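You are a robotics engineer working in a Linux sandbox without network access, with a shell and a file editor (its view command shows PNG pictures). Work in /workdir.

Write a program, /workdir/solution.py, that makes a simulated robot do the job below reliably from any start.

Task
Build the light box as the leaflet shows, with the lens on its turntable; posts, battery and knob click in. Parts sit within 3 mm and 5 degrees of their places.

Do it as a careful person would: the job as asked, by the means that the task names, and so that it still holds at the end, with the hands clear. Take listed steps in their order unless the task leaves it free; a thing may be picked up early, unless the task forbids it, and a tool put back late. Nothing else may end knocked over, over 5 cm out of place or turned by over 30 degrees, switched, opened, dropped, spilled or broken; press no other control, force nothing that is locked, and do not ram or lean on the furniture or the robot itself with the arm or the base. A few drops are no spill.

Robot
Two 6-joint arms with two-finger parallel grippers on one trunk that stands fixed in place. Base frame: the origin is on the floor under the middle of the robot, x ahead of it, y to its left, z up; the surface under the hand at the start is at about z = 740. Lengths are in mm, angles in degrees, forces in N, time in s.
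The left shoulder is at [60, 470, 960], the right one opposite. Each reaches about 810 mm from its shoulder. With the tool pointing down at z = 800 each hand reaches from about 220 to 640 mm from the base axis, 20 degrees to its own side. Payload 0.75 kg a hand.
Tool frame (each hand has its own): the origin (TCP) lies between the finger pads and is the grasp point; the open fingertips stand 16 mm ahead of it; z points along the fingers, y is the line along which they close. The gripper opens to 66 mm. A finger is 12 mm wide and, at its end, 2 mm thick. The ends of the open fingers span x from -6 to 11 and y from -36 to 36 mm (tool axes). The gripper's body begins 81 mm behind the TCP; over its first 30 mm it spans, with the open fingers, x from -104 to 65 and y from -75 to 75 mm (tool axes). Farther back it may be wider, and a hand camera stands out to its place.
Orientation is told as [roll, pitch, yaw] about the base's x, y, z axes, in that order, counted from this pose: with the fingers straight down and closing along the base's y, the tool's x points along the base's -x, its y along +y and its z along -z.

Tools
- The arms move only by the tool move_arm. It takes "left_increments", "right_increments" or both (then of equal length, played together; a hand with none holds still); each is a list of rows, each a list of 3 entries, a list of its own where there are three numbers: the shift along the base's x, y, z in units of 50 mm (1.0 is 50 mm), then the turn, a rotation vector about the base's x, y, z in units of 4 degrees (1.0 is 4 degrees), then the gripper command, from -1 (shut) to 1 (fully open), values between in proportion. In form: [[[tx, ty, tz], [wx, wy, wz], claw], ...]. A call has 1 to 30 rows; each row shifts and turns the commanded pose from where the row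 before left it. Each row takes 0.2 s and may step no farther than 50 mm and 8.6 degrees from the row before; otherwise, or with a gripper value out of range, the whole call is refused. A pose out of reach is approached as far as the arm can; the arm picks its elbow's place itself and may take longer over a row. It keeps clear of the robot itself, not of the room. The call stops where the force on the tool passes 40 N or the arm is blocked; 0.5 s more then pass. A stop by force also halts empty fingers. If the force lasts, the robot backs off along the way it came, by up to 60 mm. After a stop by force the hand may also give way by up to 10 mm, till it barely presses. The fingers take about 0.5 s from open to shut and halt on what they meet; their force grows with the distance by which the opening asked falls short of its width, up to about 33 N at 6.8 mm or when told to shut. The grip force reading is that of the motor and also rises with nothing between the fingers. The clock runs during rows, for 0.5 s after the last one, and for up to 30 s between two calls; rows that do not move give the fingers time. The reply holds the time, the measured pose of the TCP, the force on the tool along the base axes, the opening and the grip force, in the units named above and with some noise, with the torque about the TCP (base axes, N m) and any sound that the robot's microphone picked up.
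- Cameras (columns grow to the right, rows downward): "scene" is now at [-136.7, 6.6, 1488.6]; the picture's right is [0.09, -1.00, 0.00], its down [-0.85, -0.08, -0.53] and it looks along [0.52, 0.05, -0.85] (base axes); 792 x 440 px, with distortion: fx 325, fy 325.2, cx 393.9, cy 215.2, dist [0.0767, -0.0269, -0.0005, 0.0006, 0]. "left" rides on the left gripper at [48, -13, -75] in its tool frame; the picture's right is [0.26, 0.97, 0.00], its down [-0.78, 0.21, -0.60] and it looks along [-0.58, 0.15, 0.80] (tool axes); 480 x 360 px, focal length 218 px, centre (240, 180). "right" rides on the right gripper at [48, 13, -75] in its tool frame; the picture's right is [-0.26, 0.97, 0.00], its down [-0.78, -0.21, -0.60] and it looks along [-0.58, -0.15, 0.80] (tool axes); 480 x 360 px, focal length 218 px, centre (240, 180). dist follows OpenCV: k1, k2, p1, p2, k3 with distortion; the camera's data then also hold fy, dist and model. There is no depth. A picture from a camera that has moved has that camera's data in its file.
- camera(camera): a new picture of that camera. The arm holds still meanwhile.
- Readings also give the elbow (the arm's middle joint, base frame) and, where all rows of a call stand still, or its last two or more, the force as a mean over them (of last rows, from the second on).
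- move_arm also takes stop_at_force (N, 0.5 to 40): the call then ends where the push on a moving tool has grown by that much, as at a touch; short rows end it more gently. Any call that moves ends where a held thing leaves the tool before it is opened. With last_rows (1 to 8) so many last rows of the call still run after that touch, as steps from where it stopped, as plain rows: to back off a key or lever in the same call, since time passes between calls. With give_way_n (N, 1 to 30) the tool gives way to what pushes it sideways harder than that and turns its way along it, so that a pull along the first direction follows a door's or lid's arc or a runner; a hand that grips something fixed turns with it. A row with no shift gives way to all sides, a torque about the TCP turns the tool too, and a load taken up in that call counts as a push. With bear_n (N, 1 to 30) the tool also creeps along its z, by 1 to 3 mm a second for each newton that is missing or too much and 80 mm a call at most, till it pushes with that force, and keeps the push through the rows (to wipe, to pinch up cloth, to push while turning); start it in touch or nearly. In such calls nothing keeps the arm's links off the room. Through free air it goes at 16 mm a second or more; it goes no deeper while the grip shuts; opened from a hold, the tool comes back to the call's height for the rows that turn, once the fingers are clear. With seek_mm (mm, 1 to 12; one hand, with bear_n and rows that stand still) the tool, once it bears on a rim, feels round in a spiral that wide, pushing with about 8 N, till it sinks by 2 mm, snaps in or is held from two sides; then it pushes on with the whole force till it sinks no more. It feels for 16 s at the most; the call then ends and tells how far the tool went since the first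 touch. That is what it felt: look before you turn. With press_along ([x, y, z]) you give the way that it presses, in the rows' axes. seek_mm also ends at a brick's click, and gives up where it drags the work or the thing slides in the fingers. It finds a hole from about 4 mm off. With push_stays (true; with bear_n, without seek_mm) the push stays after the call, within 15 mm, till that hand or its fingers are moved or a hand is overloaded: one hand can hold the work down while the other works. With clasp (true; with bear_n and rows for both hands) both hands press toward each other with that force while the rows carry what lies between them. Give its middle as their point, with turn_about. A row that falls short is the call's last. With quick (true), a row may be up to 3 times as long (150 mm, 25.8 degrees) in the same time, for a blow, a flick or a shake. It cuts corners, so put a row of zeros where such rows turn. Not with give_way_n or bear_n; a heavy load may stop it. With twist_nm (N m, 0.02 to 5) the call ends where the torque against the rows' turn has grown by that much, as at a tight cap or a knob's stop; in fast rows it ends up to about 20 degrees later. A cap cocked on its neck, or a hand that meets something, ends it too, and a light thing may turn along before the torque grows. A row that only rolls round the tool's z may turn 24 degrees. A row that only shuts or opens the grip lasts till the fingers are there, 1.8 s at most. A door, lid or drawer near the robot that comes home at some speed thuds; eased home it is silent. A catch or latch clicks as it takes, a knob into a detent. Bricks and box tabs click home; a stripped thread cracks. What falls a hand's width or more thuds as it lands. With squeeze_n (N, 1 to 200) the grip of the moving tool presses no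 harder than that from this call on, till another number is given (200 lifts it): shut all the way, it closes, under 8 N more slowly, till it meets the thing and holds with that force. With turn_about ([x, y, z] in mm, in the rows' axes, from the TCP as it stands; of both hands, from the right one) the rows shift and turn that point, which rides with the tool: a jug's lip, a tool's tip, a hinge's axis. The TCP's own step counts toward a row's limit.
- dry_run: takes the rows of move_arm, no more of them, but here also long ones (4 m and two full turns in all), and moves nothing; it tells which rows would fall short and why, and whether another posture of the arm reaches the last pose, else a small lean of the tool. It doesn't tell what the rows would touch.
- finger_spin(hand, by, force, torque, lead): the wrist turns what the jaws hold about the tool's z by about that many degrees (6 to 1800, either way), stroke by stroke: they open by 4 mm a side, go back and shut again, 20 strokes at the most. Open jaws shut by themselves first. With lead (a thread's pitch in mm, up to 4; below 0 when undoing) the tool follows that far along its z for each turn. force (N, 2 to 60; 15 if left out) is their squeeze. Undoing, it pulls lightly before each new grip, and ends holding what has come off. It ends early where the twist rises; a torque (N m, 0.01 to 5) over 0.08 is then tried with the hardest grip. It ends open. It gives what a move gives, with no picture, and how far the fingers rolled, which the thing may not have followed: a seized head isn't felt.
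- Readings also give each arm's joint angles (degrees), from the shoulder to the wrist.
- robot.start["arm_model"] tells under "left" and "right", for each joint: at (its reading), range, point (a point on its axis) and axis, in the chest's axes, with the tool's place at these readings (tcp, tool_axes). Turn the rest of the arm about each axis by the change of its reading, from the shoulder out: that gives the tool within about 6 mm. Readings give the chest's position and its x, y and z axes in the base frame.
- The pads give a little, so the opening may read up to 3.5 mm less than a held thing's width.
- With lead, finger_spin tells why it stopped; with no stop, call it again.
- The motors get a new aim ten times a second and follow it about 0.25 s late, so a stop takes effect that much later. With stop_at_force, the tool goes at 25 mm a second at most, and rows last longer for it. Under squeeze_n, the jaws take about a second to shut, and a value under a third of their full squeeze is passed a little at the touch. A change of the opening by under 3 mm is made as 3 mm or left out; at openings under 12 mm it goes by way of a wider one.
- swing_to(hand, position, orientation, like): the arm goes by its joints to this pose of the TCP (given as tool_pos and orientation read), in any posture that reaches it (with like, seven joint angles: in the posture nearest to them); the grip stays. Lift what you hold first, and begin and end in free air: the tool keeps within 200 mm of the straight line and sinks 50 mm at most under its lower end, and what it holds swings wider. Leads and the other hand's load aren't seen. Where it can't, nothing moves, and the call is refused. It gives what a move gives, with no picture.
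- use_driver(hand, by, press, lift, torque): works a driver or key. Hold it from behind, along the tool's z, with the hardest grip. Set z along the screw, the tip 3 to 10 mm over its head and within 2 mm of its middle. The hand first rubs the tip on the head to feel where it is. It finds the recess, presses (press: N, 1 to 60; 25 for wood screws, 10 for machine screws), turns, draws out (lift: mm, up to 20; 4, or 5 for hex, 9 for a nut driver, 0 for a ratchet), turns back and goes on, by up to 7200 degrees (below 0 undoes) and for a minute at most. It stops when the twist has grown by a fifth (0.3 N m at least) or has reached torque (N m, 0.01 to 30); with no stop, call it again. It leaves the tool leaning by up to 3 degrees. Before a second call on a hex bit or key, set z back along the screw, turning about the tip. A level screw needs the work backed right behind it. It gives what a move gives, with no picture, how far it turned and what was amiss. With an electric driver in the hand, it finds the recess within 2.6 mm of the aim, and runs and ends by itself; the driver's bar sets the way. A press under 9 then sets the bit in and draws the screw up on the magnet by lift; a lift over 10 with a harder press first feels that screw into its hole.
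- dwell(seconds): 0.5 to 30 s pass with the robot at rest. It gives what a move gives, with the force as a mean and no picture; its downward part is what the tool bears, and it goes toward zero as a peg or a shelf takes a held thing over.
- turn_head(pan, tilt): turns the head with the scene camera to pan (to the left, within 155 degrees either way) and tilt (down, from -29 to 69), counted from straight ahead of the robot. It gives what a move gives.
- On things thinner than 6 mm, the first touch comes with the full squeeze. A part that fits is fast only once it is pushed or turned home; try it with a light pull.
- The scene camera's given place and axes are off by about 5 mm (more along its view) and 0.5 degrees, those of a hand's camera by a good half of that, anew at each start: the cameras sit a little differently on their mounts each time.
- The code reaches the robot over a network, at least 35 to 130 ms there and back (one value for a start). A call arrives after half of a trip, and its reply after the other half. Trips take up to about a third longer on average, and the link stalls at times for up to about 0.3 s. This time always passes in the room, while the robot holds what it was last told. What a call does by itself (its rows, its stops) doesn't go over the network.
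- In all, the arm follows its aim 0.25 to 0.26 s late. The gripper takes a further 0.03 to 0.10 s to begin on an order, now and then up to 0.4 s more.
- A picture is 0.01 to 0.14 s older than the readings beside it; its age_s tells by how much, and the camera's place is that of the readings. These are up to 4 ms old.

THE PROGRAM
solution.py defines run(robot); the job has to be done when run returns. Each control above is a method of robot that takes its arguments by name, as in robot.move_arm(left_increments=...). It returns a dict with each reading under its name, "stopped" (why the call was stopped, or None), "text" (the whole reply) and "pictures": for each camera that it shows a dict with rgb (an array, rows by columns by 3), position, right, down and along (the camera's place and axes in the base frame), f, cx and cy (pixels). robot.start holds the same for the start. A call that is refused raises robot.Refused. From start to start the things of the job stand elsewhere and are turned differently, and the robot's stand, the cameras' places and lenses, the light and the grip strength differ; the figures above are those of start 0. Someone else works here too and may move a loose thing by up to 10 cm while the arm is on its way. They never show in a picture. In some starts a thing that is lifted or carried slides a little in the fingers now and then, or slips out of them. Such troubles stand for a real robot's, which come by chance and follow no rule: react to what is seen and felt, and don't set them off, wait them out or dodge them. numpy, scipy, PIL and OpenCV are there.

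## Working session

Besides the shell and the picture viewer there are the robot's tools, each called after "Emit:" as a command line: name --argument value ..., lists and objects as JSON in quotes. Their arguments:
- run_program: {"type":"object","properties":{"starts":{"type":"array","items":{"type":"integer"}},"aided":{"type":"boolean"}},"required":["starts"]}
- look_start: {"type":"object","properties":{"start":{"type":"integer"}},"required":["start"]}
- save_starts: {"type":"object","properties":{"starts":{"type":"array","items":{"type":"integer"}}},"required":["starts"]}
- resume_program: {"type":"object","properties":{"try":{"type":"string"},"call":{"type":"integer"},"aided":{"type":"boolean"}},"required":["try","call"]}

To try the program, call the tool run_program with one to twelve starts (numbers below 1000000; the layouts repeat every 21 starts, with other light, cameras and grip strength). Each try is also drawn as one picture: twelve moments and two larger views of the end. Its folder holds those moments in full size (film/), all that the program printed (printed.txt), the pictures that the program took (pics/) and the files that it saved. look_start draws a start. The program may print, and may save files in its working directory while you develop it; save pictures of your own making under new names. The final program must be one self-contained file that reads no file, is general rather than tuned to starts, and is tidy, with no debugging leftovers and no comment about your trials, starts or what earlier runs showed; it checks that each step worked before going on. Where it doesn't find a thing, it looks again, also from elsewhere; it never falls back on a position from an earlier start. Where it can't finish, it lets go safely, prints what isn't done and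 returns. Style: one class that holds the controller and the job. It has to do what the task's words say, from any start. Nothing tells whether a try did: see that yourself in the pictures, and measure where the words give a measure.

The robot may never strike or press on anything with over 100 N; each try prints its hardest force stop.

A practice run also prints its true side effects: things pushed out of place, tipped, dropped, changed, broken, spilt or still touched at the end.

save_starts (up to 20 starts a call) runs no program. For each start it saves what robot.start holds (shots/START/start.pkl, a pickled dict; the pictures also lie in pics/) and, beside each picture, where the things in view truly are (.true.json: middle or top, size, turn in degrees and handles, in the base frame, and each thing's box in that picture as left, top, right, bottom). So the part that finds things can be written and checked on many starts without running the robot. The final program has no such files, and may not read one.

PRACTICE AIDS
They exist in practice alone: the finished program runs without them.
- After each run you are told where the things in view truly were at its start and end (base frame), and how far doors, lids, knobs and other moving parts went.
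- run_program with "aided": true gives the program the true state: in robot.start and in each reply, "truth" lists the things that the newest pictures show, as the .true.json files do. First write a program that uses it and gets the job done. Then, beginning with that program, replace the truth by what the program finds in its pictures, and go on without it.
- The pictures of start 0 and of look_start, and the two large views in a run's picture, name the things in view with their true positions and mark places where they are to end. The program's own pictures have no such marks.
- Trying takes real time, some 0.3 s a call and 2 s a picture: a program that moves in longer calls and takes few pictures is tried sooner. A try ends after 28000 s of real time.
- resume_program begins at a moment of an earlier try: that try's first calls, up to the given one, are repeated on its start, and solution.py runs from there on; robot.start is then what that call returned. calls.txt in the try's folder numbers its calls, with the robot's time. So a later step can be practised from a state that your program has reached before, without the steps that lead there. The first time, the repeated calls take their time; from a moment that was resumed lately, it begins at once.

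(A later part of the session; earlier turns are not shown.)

```bash
cd /workdir && wc -l src/*.py && cat build.sh
```

```text
  325 src/1_geometry.py
  151 src/2_kit.py
  130 src/3_pictures.py
  302 src/4_belief.py
  284 src/5_planning.py
  142 src/6_moving.py
  524 src/7_job.py
 1858 total
#!/bin/bash
# build.sh            -> final;  build.sh dev [stop_at] [state.pkl]
cd /workdir; cat src/*.py > solution.py
if [ "$1" = dev ]; then cat dev/devlog.py >> solution.py; echo "STOP_AT = ${2:-99}" >> solution.py
  if [ -n "$3" ]; then n=$(basename $3 .pkl); n=${n##*_}; echo "RESUME = (int('$n'), '$(base64 -w0 $3)')" >> solution.py; echo resume at call $n; fi
fi
[ -n "$EXTRA" ] && cat $EXTRA >> solution.py
python3 -c "import runpy; runpy.run_path('solution.py')" && wc -l solution.py
```

```bash
cd /workdir && cat src/1_*.py src/2_*.py
```

```text
"""Builds the light box in the leaflet's order.

Every thing is a model with edges and solids. A Kalman filter fits the edges to the pictures and so
finds the parts, their seat in the fingers and the arms' own errors. Grips, viewpoints and paths are
searched against the solids. Lengths are in mm, angles in degrees, forces in N.
"""
from types import SimpleNamespace as Record

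import cv2
import numpy as np
from scipy.optimize import linprog, lsq_linear
from scipy.sparse.csgraph import dijkstra
from scipy.spatial.transform import Rotation

# ---------------------------------------------------------------- frames

X, Y, Z = np.eye(3)
RAD = np.pi / 180


def frame(position=(0, 0, 0), axes=np.eye(3)):
    position, axes = np.asarray(position, float), np.asarray(axes, float)
    T = np.zeros(np.broadcast_shapes(position.shape[:-1], axes.shape[:-2]) + (4, 4))
    T[..., :3, :3], T[..., :3, 3], T[..., 3, 3] = axes, position, 1
    return T


def shift(x=0, y=0, z=0):
    return frame(np.stack(np.broadcast_arrays(x, y, z), -1))


def spin(axis, angle):
    K = np.cross(np.eye(3), axis)
    angle = np.asarray(angle, float)[..., None, None] * RAD
    return frame(axes=np.eye(3) + np.sin(angle) * K + (1 - np.cos(angle)) * (K @ K))


def twist(step):
    """The frame that a shift and a rotation vector (six numbers) lead to."""
    step = np.asarray(step, float)
    return frame(step[..., :3], Rotation.from_rotvec(step[..., 3:] * RAD).as_matrix())


def untwist(T):
    return np.concatenate([T[..., :3, 3], Rotation.from_matrix(T[..., :3, :3]).as_rotvec() / RAD], -1)


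def inv(T):
    back = np.swapaxes(T[..., :3, :3], -1, -2)
    return frame(-(back @ T[..., :3, 3:])[..., 0], back)


def put(T, points):
    return np.asarray(points, float) @ np.swapaxes(T[..., :3, :3], -1, -2) + T[..., None, :3, 3]


def adjoint(T):
    """Carries a small step of the frame T into the frame in which T is given."""
    R = T[:3, :3]
    return np.block([[R, np.cross(np.eye(3), T[:3, 3]) @ R * RAD], [np.zeros((3, 3)), R]])


def norm(v):
    return np.linalg.norm(v, axis=-1)


def unit(v):
    v = np.asarray(v, float)
    return v / np.maximum(norm(v), 1e-9)[..., None]


def dot(a, b):
    return np.sum(a * b, -1)


def grid(*ranges):
    return np.stack(np.meshgrid(*ranges, indexing="ij"), -1).reshape(-1, len(ranges)).astype(float)


def each(A, B):
    """All products of a frame of A and a frame of B."""
    return (A.reshape(-1, 1, 4, 4) @ B.reshape(1, -1, 4, 4)).reshape(-1, 4, 4)


def pointing(azimuth, tilt, roll=0):
    """Tool axes with the fingers tilted from straight down toward an azimuth."""
    return spin(Z, azimuth) @ spin(Y, 180 - np.asarray(tilt, float)) @ spin(Z, roll)


# ---------------------------------------------------------------- the robot

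UPPER_ARM, FOREARM, HAND = np.hypot(60, 300), 300.0, 200.0
ELBOW_KINK = np.arctan2(60, 300) / RAD
LOWEST_JOINTS = np.array([-60, -90, 25, -168, 13, -168])
HIGHEST_JOINTS = np.array([150, 66, 160, 168, 116, 168])
JOINT_AXES = (Z, Y, Y, Z, Y, Z)
LEVERS = np.array([9, 9, 7, 3.5, 4, 2.5])  # mm that a degree of each joint moves the hand
STIFFNESS = np.array([8, 4.5, 6.5, 2, 2.2, 1])  # N m per degree
WIDEST = 66.0
PAD = np.array([3.5, 0, 9])  # middle between the pads, in the tool frame
TIP = np.array([4, 0, 16.5])
STAND_OFF = 45.0
PARKED = np.array([12.0, -21, 113, 0, 88, 12])


def links(side, q):
    """The frames of the six joints; the last one is the tool's."""
    waist = shift(60, -470 * side, 960) @ spin(Z, side * q[..., 0])
    shoulder = waist @ spin(Y, q[..., 1])
    elbow = shoulder @ shift(60, 0, 300) @ spin(Y, q[..., 2])
    roll = elbow @ shift(z=FOREARM) @ spin(Z, side * q[..., 3])
    wrist = roll @ spin(Y, q[..., 4])
    return waist, shoulder, elbow, roll, wrist, wrist @ spin(Z, side * q[..., 5]) @ shift(z=HAND)


def joints_for(side, T):
    """Joint angles for tool frames; out of reach they are those of the stretched arm."""
    wrist = T[..., :3, 3] - HAND * T[..., :3, 2] - [60, -470 * side, 960]
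    reach = np.clip(norm(wrist), 20, UPPER_ARM + FOREARM - 1e-3)
    azimuth = np.arctan2(wrist[..., 1], wrist[..., 0]) / RAD
    pitch = np.arctan2(norm(wrist[..., :2]), wrist[..., 2]) / RAD
    lift = np.arccos((UPPER_ARM**2 + reach**2 - FOREARM**2) / (2 * UPPER_ARM * reach)) / RAD
    bend = np.arccos((reach**2 - UPPER_ARM**2 - FOREARM**2) / (2 * UPPER_ARM * FOREARM)) / RAD
    M = spin(Y, lift - pitch - bend) @ spin(Z, -azimuth) @ T
    return np.stack([side * azimuth, pitch - lift - ELBOW_KINK, bend + ELBOW_KINK,
                     side * np.arctan2(M[..., 1, 2], M[..., 0, 2]) / RAD,
                     np.arccos(np.clip(M[..., 2, 2], -1, 1)) / RAD,
                     side * np.arctan2(M[..., 2, 1], -M[..., 2, 0]) / RAD], -1)


def joint_steps(side, q, into):
    """The step of the frame `into` that a degree of each joint makes, as columns."""
    back = inv(into)
    return np.stack([adjoint(back @ link)[:, 3:] @ axis * (side if axis is Z else 1)
                     for link, axis in zip(links(side, q), JOINT_AXES)], 1)


def outreach(q):
    """How far the wrist stands out from the shoulder, which has to bear it."""
    return (UPPER_ARM * np.sin((q[..., 1] + ELBOW_KINK) * RAD) + FOREARM * np.sin((q[..., 1] + q[..., 2]) * RAD))[..., None]


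def slack(q):
    """Half the band in which friction holds each joint."""
    return [0.14, 0, 0.47, 0.2, 0.26, 0.1] + outreach(q) * [0, 0.00195, 0, 0, 0, 0]


def sag(q):
    """How far the middle of that band lies from the joint's order."""
    return outreach(q) * [0, 0.0022, 0.0014, 0, 0, 0]


def strides(side, q):
    """The steps between postures, as shares of the most that one row may take."""
    tools = links(side, q)[-1]
    steps = untwist(inv(tools[:-1]) @ tools[1:])
    return np.maximum(norm(steps[:, :3]) / 50, norm(steps[:, 3:]) / 8.6)


def paced(side, path):
    """One posture for each row along a path of postures, slow near its corners."""
    rows = []
    for a, b in zip(path, path[1:]):
        q = np.linspace(a, b, 41)
        steps = strides(side, q)
        gone = np.cumsum(steps)
        speed = np.minimum(0.2 + 0.8 * np.minimum(gone, gone[-1] - gone), 0.72)
        times = np.maximum(steps / speed, np.abs(b - a).max() / 360)
        times = np.r_[0, np.cumsum(times + 1e-6)]
        shares = np.interp(np.linspace(0, times[-1], 1 + int(np.ceil(times[-1])))[1:], times, np.linspace(0, 1, 41))
        rows.append(a + shares[:, None] * (b - a))
    return np.vstack(rows)


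def camera_mount(side):
    axes = [[-0.2561 * side, -0.7759, -0.5767], [0.9666, -0.2055 * side, -0.1528 * side], [0, -0.5965, 0.8026]]
    return frame([48.3, 12.8 * side, -74.5], Rotation.from_matrix(axes).as_matrix())


def hand_balls(side):
    """Balls that fill the shut hand: x, y, z, radius, and the way that each goes as it opens."""
    balls = []
    for z in (15, 10.5, 4, -4, -14, -27, -43, -60):
        back = (16.5 - z) / 66
        radius = 1 + 12 * back
        balls += [(x, way * (6 * back + radius), z, radius, way)
                  for x in (-1 - 24 * back + radius, 9 + 13 * back - radius) for way in (-1, 1)]
    balls += [(17, 20 * way, -66, 17, way) for way in (-1, 1)]
    balls += [(x, y, -94, 16, 0) for x in (-20, 7) for y in range(-63, 64, 21)]
    balls += [(52, 13 * side, -84, 14, 0), (32, 6 * side, -95, 11, 0), (-55, 0, -115, 25, 0), (-85, 0, -108, 27, 0),
              (-98, 0, -126, 28, 0), (0, 0, -128, 27, 0), (0, 0, -165, 36, 0), (0, 0, -200, 40, 0)]
    return np.array(balls, float)


# Corners of a finger, y counted outward from its pad: the tip, the two long edges, the root.
FINGER = np.array([(8.7, 0.36, 17.1), (-1, 0, 15.9), (-25.9, 6.8, -52.1), (20, 28.4, -42.7)])
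FINGER_ROOT = np.array([(33, 8, -54), (33, 40, -54), (-35, 9, -78), (-20, 50, -78), (20, 5, -66)])


def finger_edges(gap):
    rows = []
    for way in (-1, 1):
        corners = (FINGER + [0, gap / 2, 0]) * [1, way, 1]
        inside = corners.mean(0) + [0, 10 * way, -10]
        for a, b, count, first, last in ((0, 1, 4, 0.2, 0.8), (1, 2, 14, 0.05, 0.9), (0, 3, 10, 0.04, 0.6)):
            along = unit(corners[b] - corners[a])
            for point in np.linspace(corners[a], corners[b], 101)[np.linspace(100 * first, 100 * last, count, dtype=int)]:
                rows.append(np.r_[point, along, along, unit(point - inside), DARKER])
    return np.array(rows)


# ---------------------------------------------------------------- shapes
# An edge row is a point, its tangent, the normals of the two faces that meet there, and a mark:
# the first face is brighter or darker than what lies beyond, either may be, or the surface is curved
# and shows an edge only in outline. A solid is a middle, half sizes, and whether it is round.

BRIGHTER, DARKER, PLAIN, CURVED = 1, -1, 0, 2


def line(a, b, face, beyond, mark=PLAIN, step=5.0):
    a, b = np.array(a, float), np.array(b, float)
    count = max(3, round(norm(b - a) / step))
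    points = a + (b - a) * (np.arange(count)[:, None] + 1) / (count + 1)
    return np.hstack([points, np.tile(np.r_[unit(b - a), face, beyond, mark], (count, 1))])


def rim(x0, x1, y0, y1, z, face=Z, mark=PLAIN, hole=False, step=5.0):
    corners = [(x0, y0, z), (x1, y0, z), (x1, y1, z), (x0, y1, z), (x0, y0, z)]
    return np.vstack([line(a, b, face, -out if hole else out, mark, step)
                      for a, b, out in zip(corners, corners[1:], (-Y, X, Y, -X))])


def box_edges(x, y, z0, z1, step=5.0):
    uprights = [line((a * x, b * y, z0), (a * x, b * y, z1), a * X, b * Y, step=step) for a in (-1, 1) for b in (-1, 1)]
    return np.vstack([rim(-x, x, -y, y, z1, step=step), rim(-x, x, -y, y, z0, -Z, step=step)] + uprights)


def circle(radius, z, face=Z, mark=PLAIN, hole=False, x=0, y=0):
    count = int(np.clip(2.5 * radius, 10, 48))
    turns = spin(Z, np.arange(count) * 360 / count)
    out, along = turns[:, :3, 0], turns[:, :3, 1]
    return np.hstack([out * radius + [x, y, z], along, np.tile(face, (count, 1)), -out if hole else out,
                      np.full((count, 1), mark)])


def barrel(radius, z0, z1, x=0, y=0):
    rows = []
    for turn in spin(Z, np.arange(0, 360, 15)):
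        out, along = turn[:3, 0], turn[:3, 1] * np.tan(7.5 * RAD)
        foot = out * radius + [x, y, 0]
        rows.append(line(foot + z0 * Z, foot + z1 * Z, unit(out + along), unit(out - along), CURVED, 3))
    return np.vstack(rows)


def moved(T, edges):
    turned = [edges[:, k:k + 3] @ T[:3, :3].T for k in (3, 6, 9)]
    return np.hstack([put(T, edges[:, :3])] + turned + [edges[:, 12:]])


def block(x0, x1, y0, y1, z0, z1):
    return (x0 + x1) / 2, (y0 + y1) / 2, (z0 + z1) / 2, (x1 - x0) / 2, (y1 - y0) / 2, (z1 - z0) / 2, 0


def drum(radius, z0, z1, x=0, y=0):
    return x, y, (z0 + z1) / 2, radius, radius, (z1 - z0) / 2, 1


def filling(solids):
    """Balls (x, y, z, radius) that roughly fill solids."""
    balls = []
    for solid in solids:
        half, least = solid[3:6], solid[3:6].min()
        ranges = [np.linspace(least - h, h - least, 1 + int(np.ceil((h - least) / 10))) for h in half]
        centres = grid(*ranges)
        if solid[6]:
            centres[:, :2] *= np.minimum(1, (half[0] - least) / np.maximum(norm(centres[:, :2]), 1e-6))[:, None]
        balls.append(np.c_[centres + solid[:3], np.full(len(centres), 1.15 * least)])
    return np.vstack(balls)


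def arrange(placed):
    """Packs (frame, solids) pairs for the distance and ray tests."""
    back = inv(np.concatenate([T @ frame(solids[:, :3]) for T, solids in placed])).astype(np.float32)
    sizes = np.vstack([solids for _, solids in placed]).astype(np.float32)
    return Record(axes=back[:, :3, :3].transpose(1, 2, 0), origin=back[:, :3, 3].T, half=sizes[:, 3:6].T,
                  round=sizes[:, 6] > 0)


def distance(points, room):
    """From each point to the nearest solid; negative inside."""
    flat = points.reshape(-1, 3).astype(np.float32)
    nearest = np.empty(len(flat))
    for at in range(0, len(flat), 2000):
        x, y, z = (np.abs(flat[at:at + 2000] @ axes + origin) for axes, origin in zip(room.axes, room.origin))
        x[:, room.round] = np.hypot(x[:, room.round], y[:, room.round])
        y[:, room.round] = 0
        x, y, z = x - room.half[0], y - room.half[1], z - room.half[2]
        inside = np.minimum(np.maximum(np.maximum(x, y), z).min(1), 0)
        outside = np.maximum(x, 0)**2 + np.maximum(y, 0)**2 + np.maximum(z, 0)**2
        nearest[at:at + 2000] = np.sqrt(outside.min(1)) + inside
    return nearest.reshape(points.shape[:-1])


def hidden(eyes, points, room, balls):
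    """Whether solids or balls stand between eyes and points."""
    eyes, points = np.broadcast_arrays(eyes, points)
    shape = points.shape[:-1]
    start, ray = points.reshape(-1, 3), (eyes - points).reshape(-1, 3)
    length, ray = norm(ray)[:, None], unit(ray)
    o = [start @ axes + origin for axes, origin in zip(room.axes, room.origin)]
    d = [ray @ axes + 1e-9 for axes in room.axes]
    half = room.half - 0.4
    enter = [(-np.sign(d[k]) * half[k] - o[k]) / d[k] for k in range(3)]
    leave = [(np.sign(d[k]) * half[k] - o[k]) / d[k] for k in range(3)]
    a, b = d[0]**2 + d[1]**2, o[0] * d[0] + o[1] * d[1]
    chord = np.sqrt(np.maximum(b * b - a * (o[0]**2 + o[1]**2 - half[0]**2), 0))
    first = np.maximum(np.where(room.round, (-b - chord) / a, np.maximum(enter[0], enter[1])), enter[2])
    last = np.minimum(np.where(room.round, (-b + chord) / a, np.minimum(leave[0], leave[1])), leave[2])
    behind = ((first < last) & (first > 0) & (first < length)).any(1)
    along = ray @ balls[:, :3].T - dot(ray, start)[:, None]
    apart = dot(balls[:, :3], balls[:, :3]) - 2 * start @ balls[:, :3].T + dot(start, start)[:, None] - along**2
    behind |= ((along > 0) & (along < length) & (apart < balls[:, 3]**2)).any(1)
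    return behind.reshape(shape)


# ---------------------------------------------------------------- the kit
# The deck's frame lies on its top at the centre pin, x toward the leaflet. A part's frame lies at its
# foot, z up as it is built in.

DECK_HEIGHT, TABLE_TOP, BOARD_TOP = 768.0, -28.0, -20.0
WORK_AREA = grid(np.arange(-210, 270, 3), np.arange(-500, 460, 3))
SEARCH_PLACES = [(160, 220), (160, 80), (160, -120), (20, 150), (-120, -280), (60, -300), (-140, 0), (20, 300)]
BOARD_MIDDLE = (15, 10, 0)
NEAREST_DECK = 378.0  # any nearer, and the board would meet the robot's stand
HANDY_DECK = 440.0  # here both arms reach all round the deck with bent elbows
SPAN, POST_HEIGHT, RAIL_HEIGHT, TURNTABLE_TOP = 95.0, 140.0, 12.0, 26.0
SHAFT, POCKET = (-11.0, -134.0, 0.0), (37.0, -134.0, -11.0)
CORNERS = [(SPAN, -SPAN), (SPAN, SPAN), (-SPAN, -SPAN), (-SPAN, SPAN)]
DECK_SOLIDS = np.array([
    block(-160, 200, -400, 400, -60, BOARD_TOP), block(-110, 110, -110, 110, -40, 0),
    block(-29, 74, -155, -100, -40, 0), block(-121, -89, 144, 366, -40, -2), block(-3, 13, 181, 339, -40, 5),
    block(107, 123, 181, 339, -40, 5), drum(3.5, -5, 13), drum(3, -5, 10, *SHAFT[:2])])
DECK_EDGES = np.vstack(
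    [rim(-110, 110, -110, 110, 0, mark=BRIGHTER, step=6)]
    + [rim(x - 6.3, x + 6.3, y - 6.3, y + 6.3, 0, mark=BRIGHTER, hole=True) for x, y in CORNERS]
    + [line((-29, -155, 0), (74, -155, 0), Z, -Y), line((-29, -155, 0), (-29, -112, 0), Z, -X),
       line((74, -155, 0), (74, -112, 0), Z, X)])
LEAFLET = shift(222, 0, TABLE_TOP) @ spin(Y, 27), np.array([block(0, 60, -200, 300, 0, 330)])
SURROUNDINGS = np.array([block(-500, 1500, -1200, 1200, 500, 740), block(-500, 195, -700, 700, 500, 810)]
                        + [drum(r, 700, top, 60, y) for r, top in ((130, 830), (60, 980)) for y in (-470, 470)])


def pinches(points, closing, width, cost):
    """Grips at points of a part, closing along one of its axes and coming from all round that axis."""
    along = X if closing is Z else -Z
    turns = frame(axes=np.c_[np.cross(closing, along), closing, along]) @ spin(Z, [0, 180])
    frames = each(frame(points), each(turns, spin(Y, np.arange(0, 360, 7.5)))) @ frame(-PAD)
    return frames, np.full(len(frames), float(width)), cost(put(frames, [PAD])[:, 0], frames[:, :3, 2])


def kind(name, solids, edges, grips, turns, tint=(0, 0, 0), **traits):
    """A sort of part. It fits in `turns` ways round its z, goes into its place over the last `entry` mm, if its `feet`
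    are within `play`, bears a `shove` where it sticks, and lies about in one of its `rests`."""
    solids = np.array(solids, float)
    frames, widths, costs = (np.concatenate(column) for column in zip(*grips))
    balls = hand_balls(1)
    balls[:, 3] += np.where(balls[:, 4] == 0, 5, -0.5)
    points = put(frames, balls[:, :3] + (widths[:, None] / 2 * balls[:, 4])[..., None] * Y)
    keep = (distance(points, arrange([(frame(), solids)])) > balls[:, 3]).all(1)
    if turns > 1:
        keep &= frames[:, :3, 1].sum(1) > 0
    defaults = dict(colour=None, clicks=False, set_down=False, rise=25.0, rests=[frame()], feet=np.zeros((1, 3)),
                    play=2.0, shove=12, under=None, nearest=120, sights=circle(solids[0, 3] + 2, 2)[:, :3])
    return Record(name=name, solids=solids, edges=np.vstack(edges), balls=filling(solids), tint=unit(tint),
                  grips=frames[keep], widths=widths[keep], costs=costs[keep], middle=solids[0, :3],
                  turns=spin(Z, np.arange(turns) * 360 / turns), **{**defaults, **traits})


def slant(direction):
    return np.arccos(np.clip(-direction[:, 2], -1, 1)) / RAD


def post_edges():
    side = [line((10, 10, 0), (10, 10, POST_HEIGHT), X, Y), line((6, 6, -14), (6, 6, 0), X, Y, step=3)]
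    for way in (-1, 1):
        side += [line((10, 2.6 * way, 0), (10, 2.6 * way, POST_HEIGHT), X, -way * Y, BRIGHTER, 10),
                 line((10, 2.6 * way, 0), (10, 10 * way, 0), -Z, X),
                 line((10, 2.6 * way, POST_HEIGHT), (10, 10 * way, POST_HEIGHT), Z, X)]
    return [moved(turn, np.vstack(side)) for turn in spin(Z, [0, 90, 180, 270])]


def beam(name, half_length, half_width, height, pins, **traits):
    holes = [circle(4.25, height, mark=BRIGHTER, hole=True, x=x) for x in (-SPAN, SPAN)]
    return kind(name, [block(-half_length, half_length, -half_width, half_width, 0, height)]
                + [drum(3, height - 1, height + 11, x) for x in pins],
                [box_edges(half_length, half_width, 0, height)] + holes,
                [pinches(grid(np.arange(-84, 85, 12), [0], [10]), Y, 2 * half_width,
                         lambda at, way: (at[:, 0] / 35)**2 + (slant(way) / 60)**2)], 2, entry=11.0,
                feet=grid([-SPAN, SPAN], [0], [0]), play=2.4, nearest=170, sights=grid([-95, -60, 0, 60, 95], [-13, 13], [-12, 6]), **traits)


def panel(name, **traits):
    points = np.vstack([grid(np.arange(-72, 73, 12), [0], [125]), grid([-77, 77], [0], [35, 65, 95])])
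    return kind(name, [block(-89, 89, -1.5, 1.5, 0, 137)], [box_edges(89, 1.5, 0, 137, 6)],
                [pinches(points, Y, 3, lambda at, way: (at[:, 0] / 40)**2 + (slant(way) / 70)**2)], 2,
                entry=POST_HEIGHT, rise=150.0, nearest=170, sights=grid([-85, -45, 0, 45, 85], [-3, 3], [0, 30]),
                feet=grid([-87, 87], [0], [0]), play=1.3, shove=6, under=POST, **traits)


TURNTABLE = kind("turntable", [drum(29, 13.5, 24), drum(17.5, 0, 14)],
                 [circle(29, 24), circle(29, 13.5, -Z), barrel(29, 13.5, 24), circle(17.5, 0.3, -Z), barrel(17.5, 0, 13)],
                 [pinches([(0, 0, 19)], Y, 58, lambda at, way: (slant(way) / 40)**2)], 24, (-1, -1, -1),
                 colour="dark", entry=11.0, set_down=True)
LENS = kind("lens", [drum(24.4, 0, 46)], [circle(24.2, 44.2), circle(24.4, 37.5, mark=BRIGHTER), barrel(24.4, 14, 34)],
            [pinches([(0, 0, 28), (0, 0, 36)], Y, 49, lambda at, way: (slant(way) / 40)**2)], 24, (-1, -1, -1),
            colour="red ring", under=TURNTABLE, entry=0.0, set_down=True)
KNOB = kind("knob", [drum(11, 0, 18)], [circle(11, 18), circle(11, 0, -Z), barrel(11, 0, 18)],
            [pinches([(0, 0, 12)], Y, 22, lambda at, way: (slant(way) / 40)**2)], 24, (1, -0.3, -0.7),
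            colour="orange", entry=10.0, clicks=True, set_down=True)
BATTERY = kind("battery", [block(-28, 28, -13, 13, 0, 64)], [box_edges(27.1, 12.4, 0.9, 63.1, 4)],
               [pinches(grid([0], [0, -4], [18, 32, 46]), X, 56, lambda at, way: (at[:, 2] / 16 - 2)**2 - at[:, 1] / 4),
                pinches(grid([0], [0], [32, 50]), Y, 26, lambda at, way: (slant(way) / 60)**2),
                pinches(grid([-12, 0, 12], [-5], [32]), Z, 64, lambda at, way: 7 + np.abs(at[:, 0]) / 12)], 1, (-1, 0.6, -0.4),
               colour="green", entry=11.0, clicks=True, set_down=True, rise=35.0, rests=[spin(X, -90)])
POST = kind("post", [block(-10, 10, -10, 10, 0, POST_HEIGHT), block(-6, 6, -6, 6, -16, 1),
                     drum(3.1, POST_HEIGHT - 1, POST_HEIGHT + 11)], post_edges(),
            [pinches(grid([0], [0], [45, 65, 85, 105, 125]), Y, 20,
                     lambda at, way: ((at[:, 2] - 100) / 50)**2 + ((slant(way) - 50) / 35)**2)], 4,
            entry=16.0, clicks=True, rise=40.0, feet=grid([0], [0], [-16]), sights=grid([-11, 11], [-11, 11], [-20, 0, 30]))
BACKDROP = panel("backdrop", tint=(-1, -0.2, 0.6))
DIFFUSER = panel("diffuser")
RAIL = beam("rail", 106, 9, RAIL_HEIGHT, (-50, 50), tint=(-1, -1, -1), colour="dark", under=POST)
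BAR = beam("light bar", 107, 11, 13, (), tint=(0.6, 0.2, -1), colour="gold", under=RAIL)

# The leaflet's steps: a sort of part and its place on the deck.
STEPS = ([(TURNTABLE, shift(z=TURNTABLE_TOP - 24)), (LENS, shift(z=TURNTABLE_TOP)), (KNOB, frame(SHAFT)), (BATTERY, frame(POCKET))]
         + [(POST, shift(x, y)) for x, y in CORNERS]
         + [(BACKDROP, shift(SPAN) @ spin(Z, 90)), (DIFFUSER, shift(y=-SPAN)), (DIFFUSER, shift(y=SPAN))]
         + [(RAIL, shift(0, y, POST_HEIGHT)) for y in (SPAN, -SPAN)]
         + [(BAR, shift(x, 0, POST_HEIGHT + RAIL_HEIGHT) @ spin(Z, 90)) for x in (50, -50)])
# Where the racks on the work board hold their parts.
RACKED = ([(POST, shift(-105, y, -2)) for y in (165, 225, 285, 345)] + [(BACKDROP, shift(60, 200, -17))]
          + [(DIFFUSER, shift(60, y, -17)) for y in (260, 320)])


def ground(points):
    """Height of table, board, deck or rack under points in the deck's frame."""
    solids = DECK_SOLIDS[DECK_SOLIDS[:, 6] == 0]
    over = (np.abs(points[..., None, :2] - solids[:, :2]) <= solids[:, 3:5]).all(-1)
    return np.where(over, solids[:, 2] + solids[:, 5], TABLE_TOP).max(-1)


def skin(solids, step=3.0):
    """Points spread through solids, out to their surfaces."""
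    points = []
    for solid in solids:
        inner = grid(*[np.linspace(-h, h, 2 + int(2 * h / step)) for h in solid[3:6]])
        if solid[6]:
            inner[:, :2] *= np.minimum(1, solid[3] / np.maximum(norm(inner[:, :2]), 1e-6))[:, None]
        points.append(inner + solid[:3])
    return np.vstack(points)


def settled(sort, T):
    """The pose in which a part comes to rest from T, and whether it lies near a step in the ground."""
    points = put(T, skin(sort.solids))
    points = points[points[:, 2] < points[:, 2].min() + 1]
    middle = put(T, [sort.middle])[0]
    lever = points[:, :2] - middle[:2]
    rise, along_x, along_y = linprog([1, 0, 0], -np.c_[np.ones(len(points)), lever], points[:, 2] - ground(points),
                                     bounds=[(None, None), (-0.4, 0.4), (-0.4, 0.4)]).x
    about = frame(np.r_[middle[:2], points[:, 2].min()])
    uneven = np.ptp(ground(points[:, None] + grid([-4, 4], [-4, 4], [0]))) > 0
    return about @ twist([0, 0, rise, along_y / RAD, -along_x / RAD, 0]) @ inv(about) @ T, uneven
```

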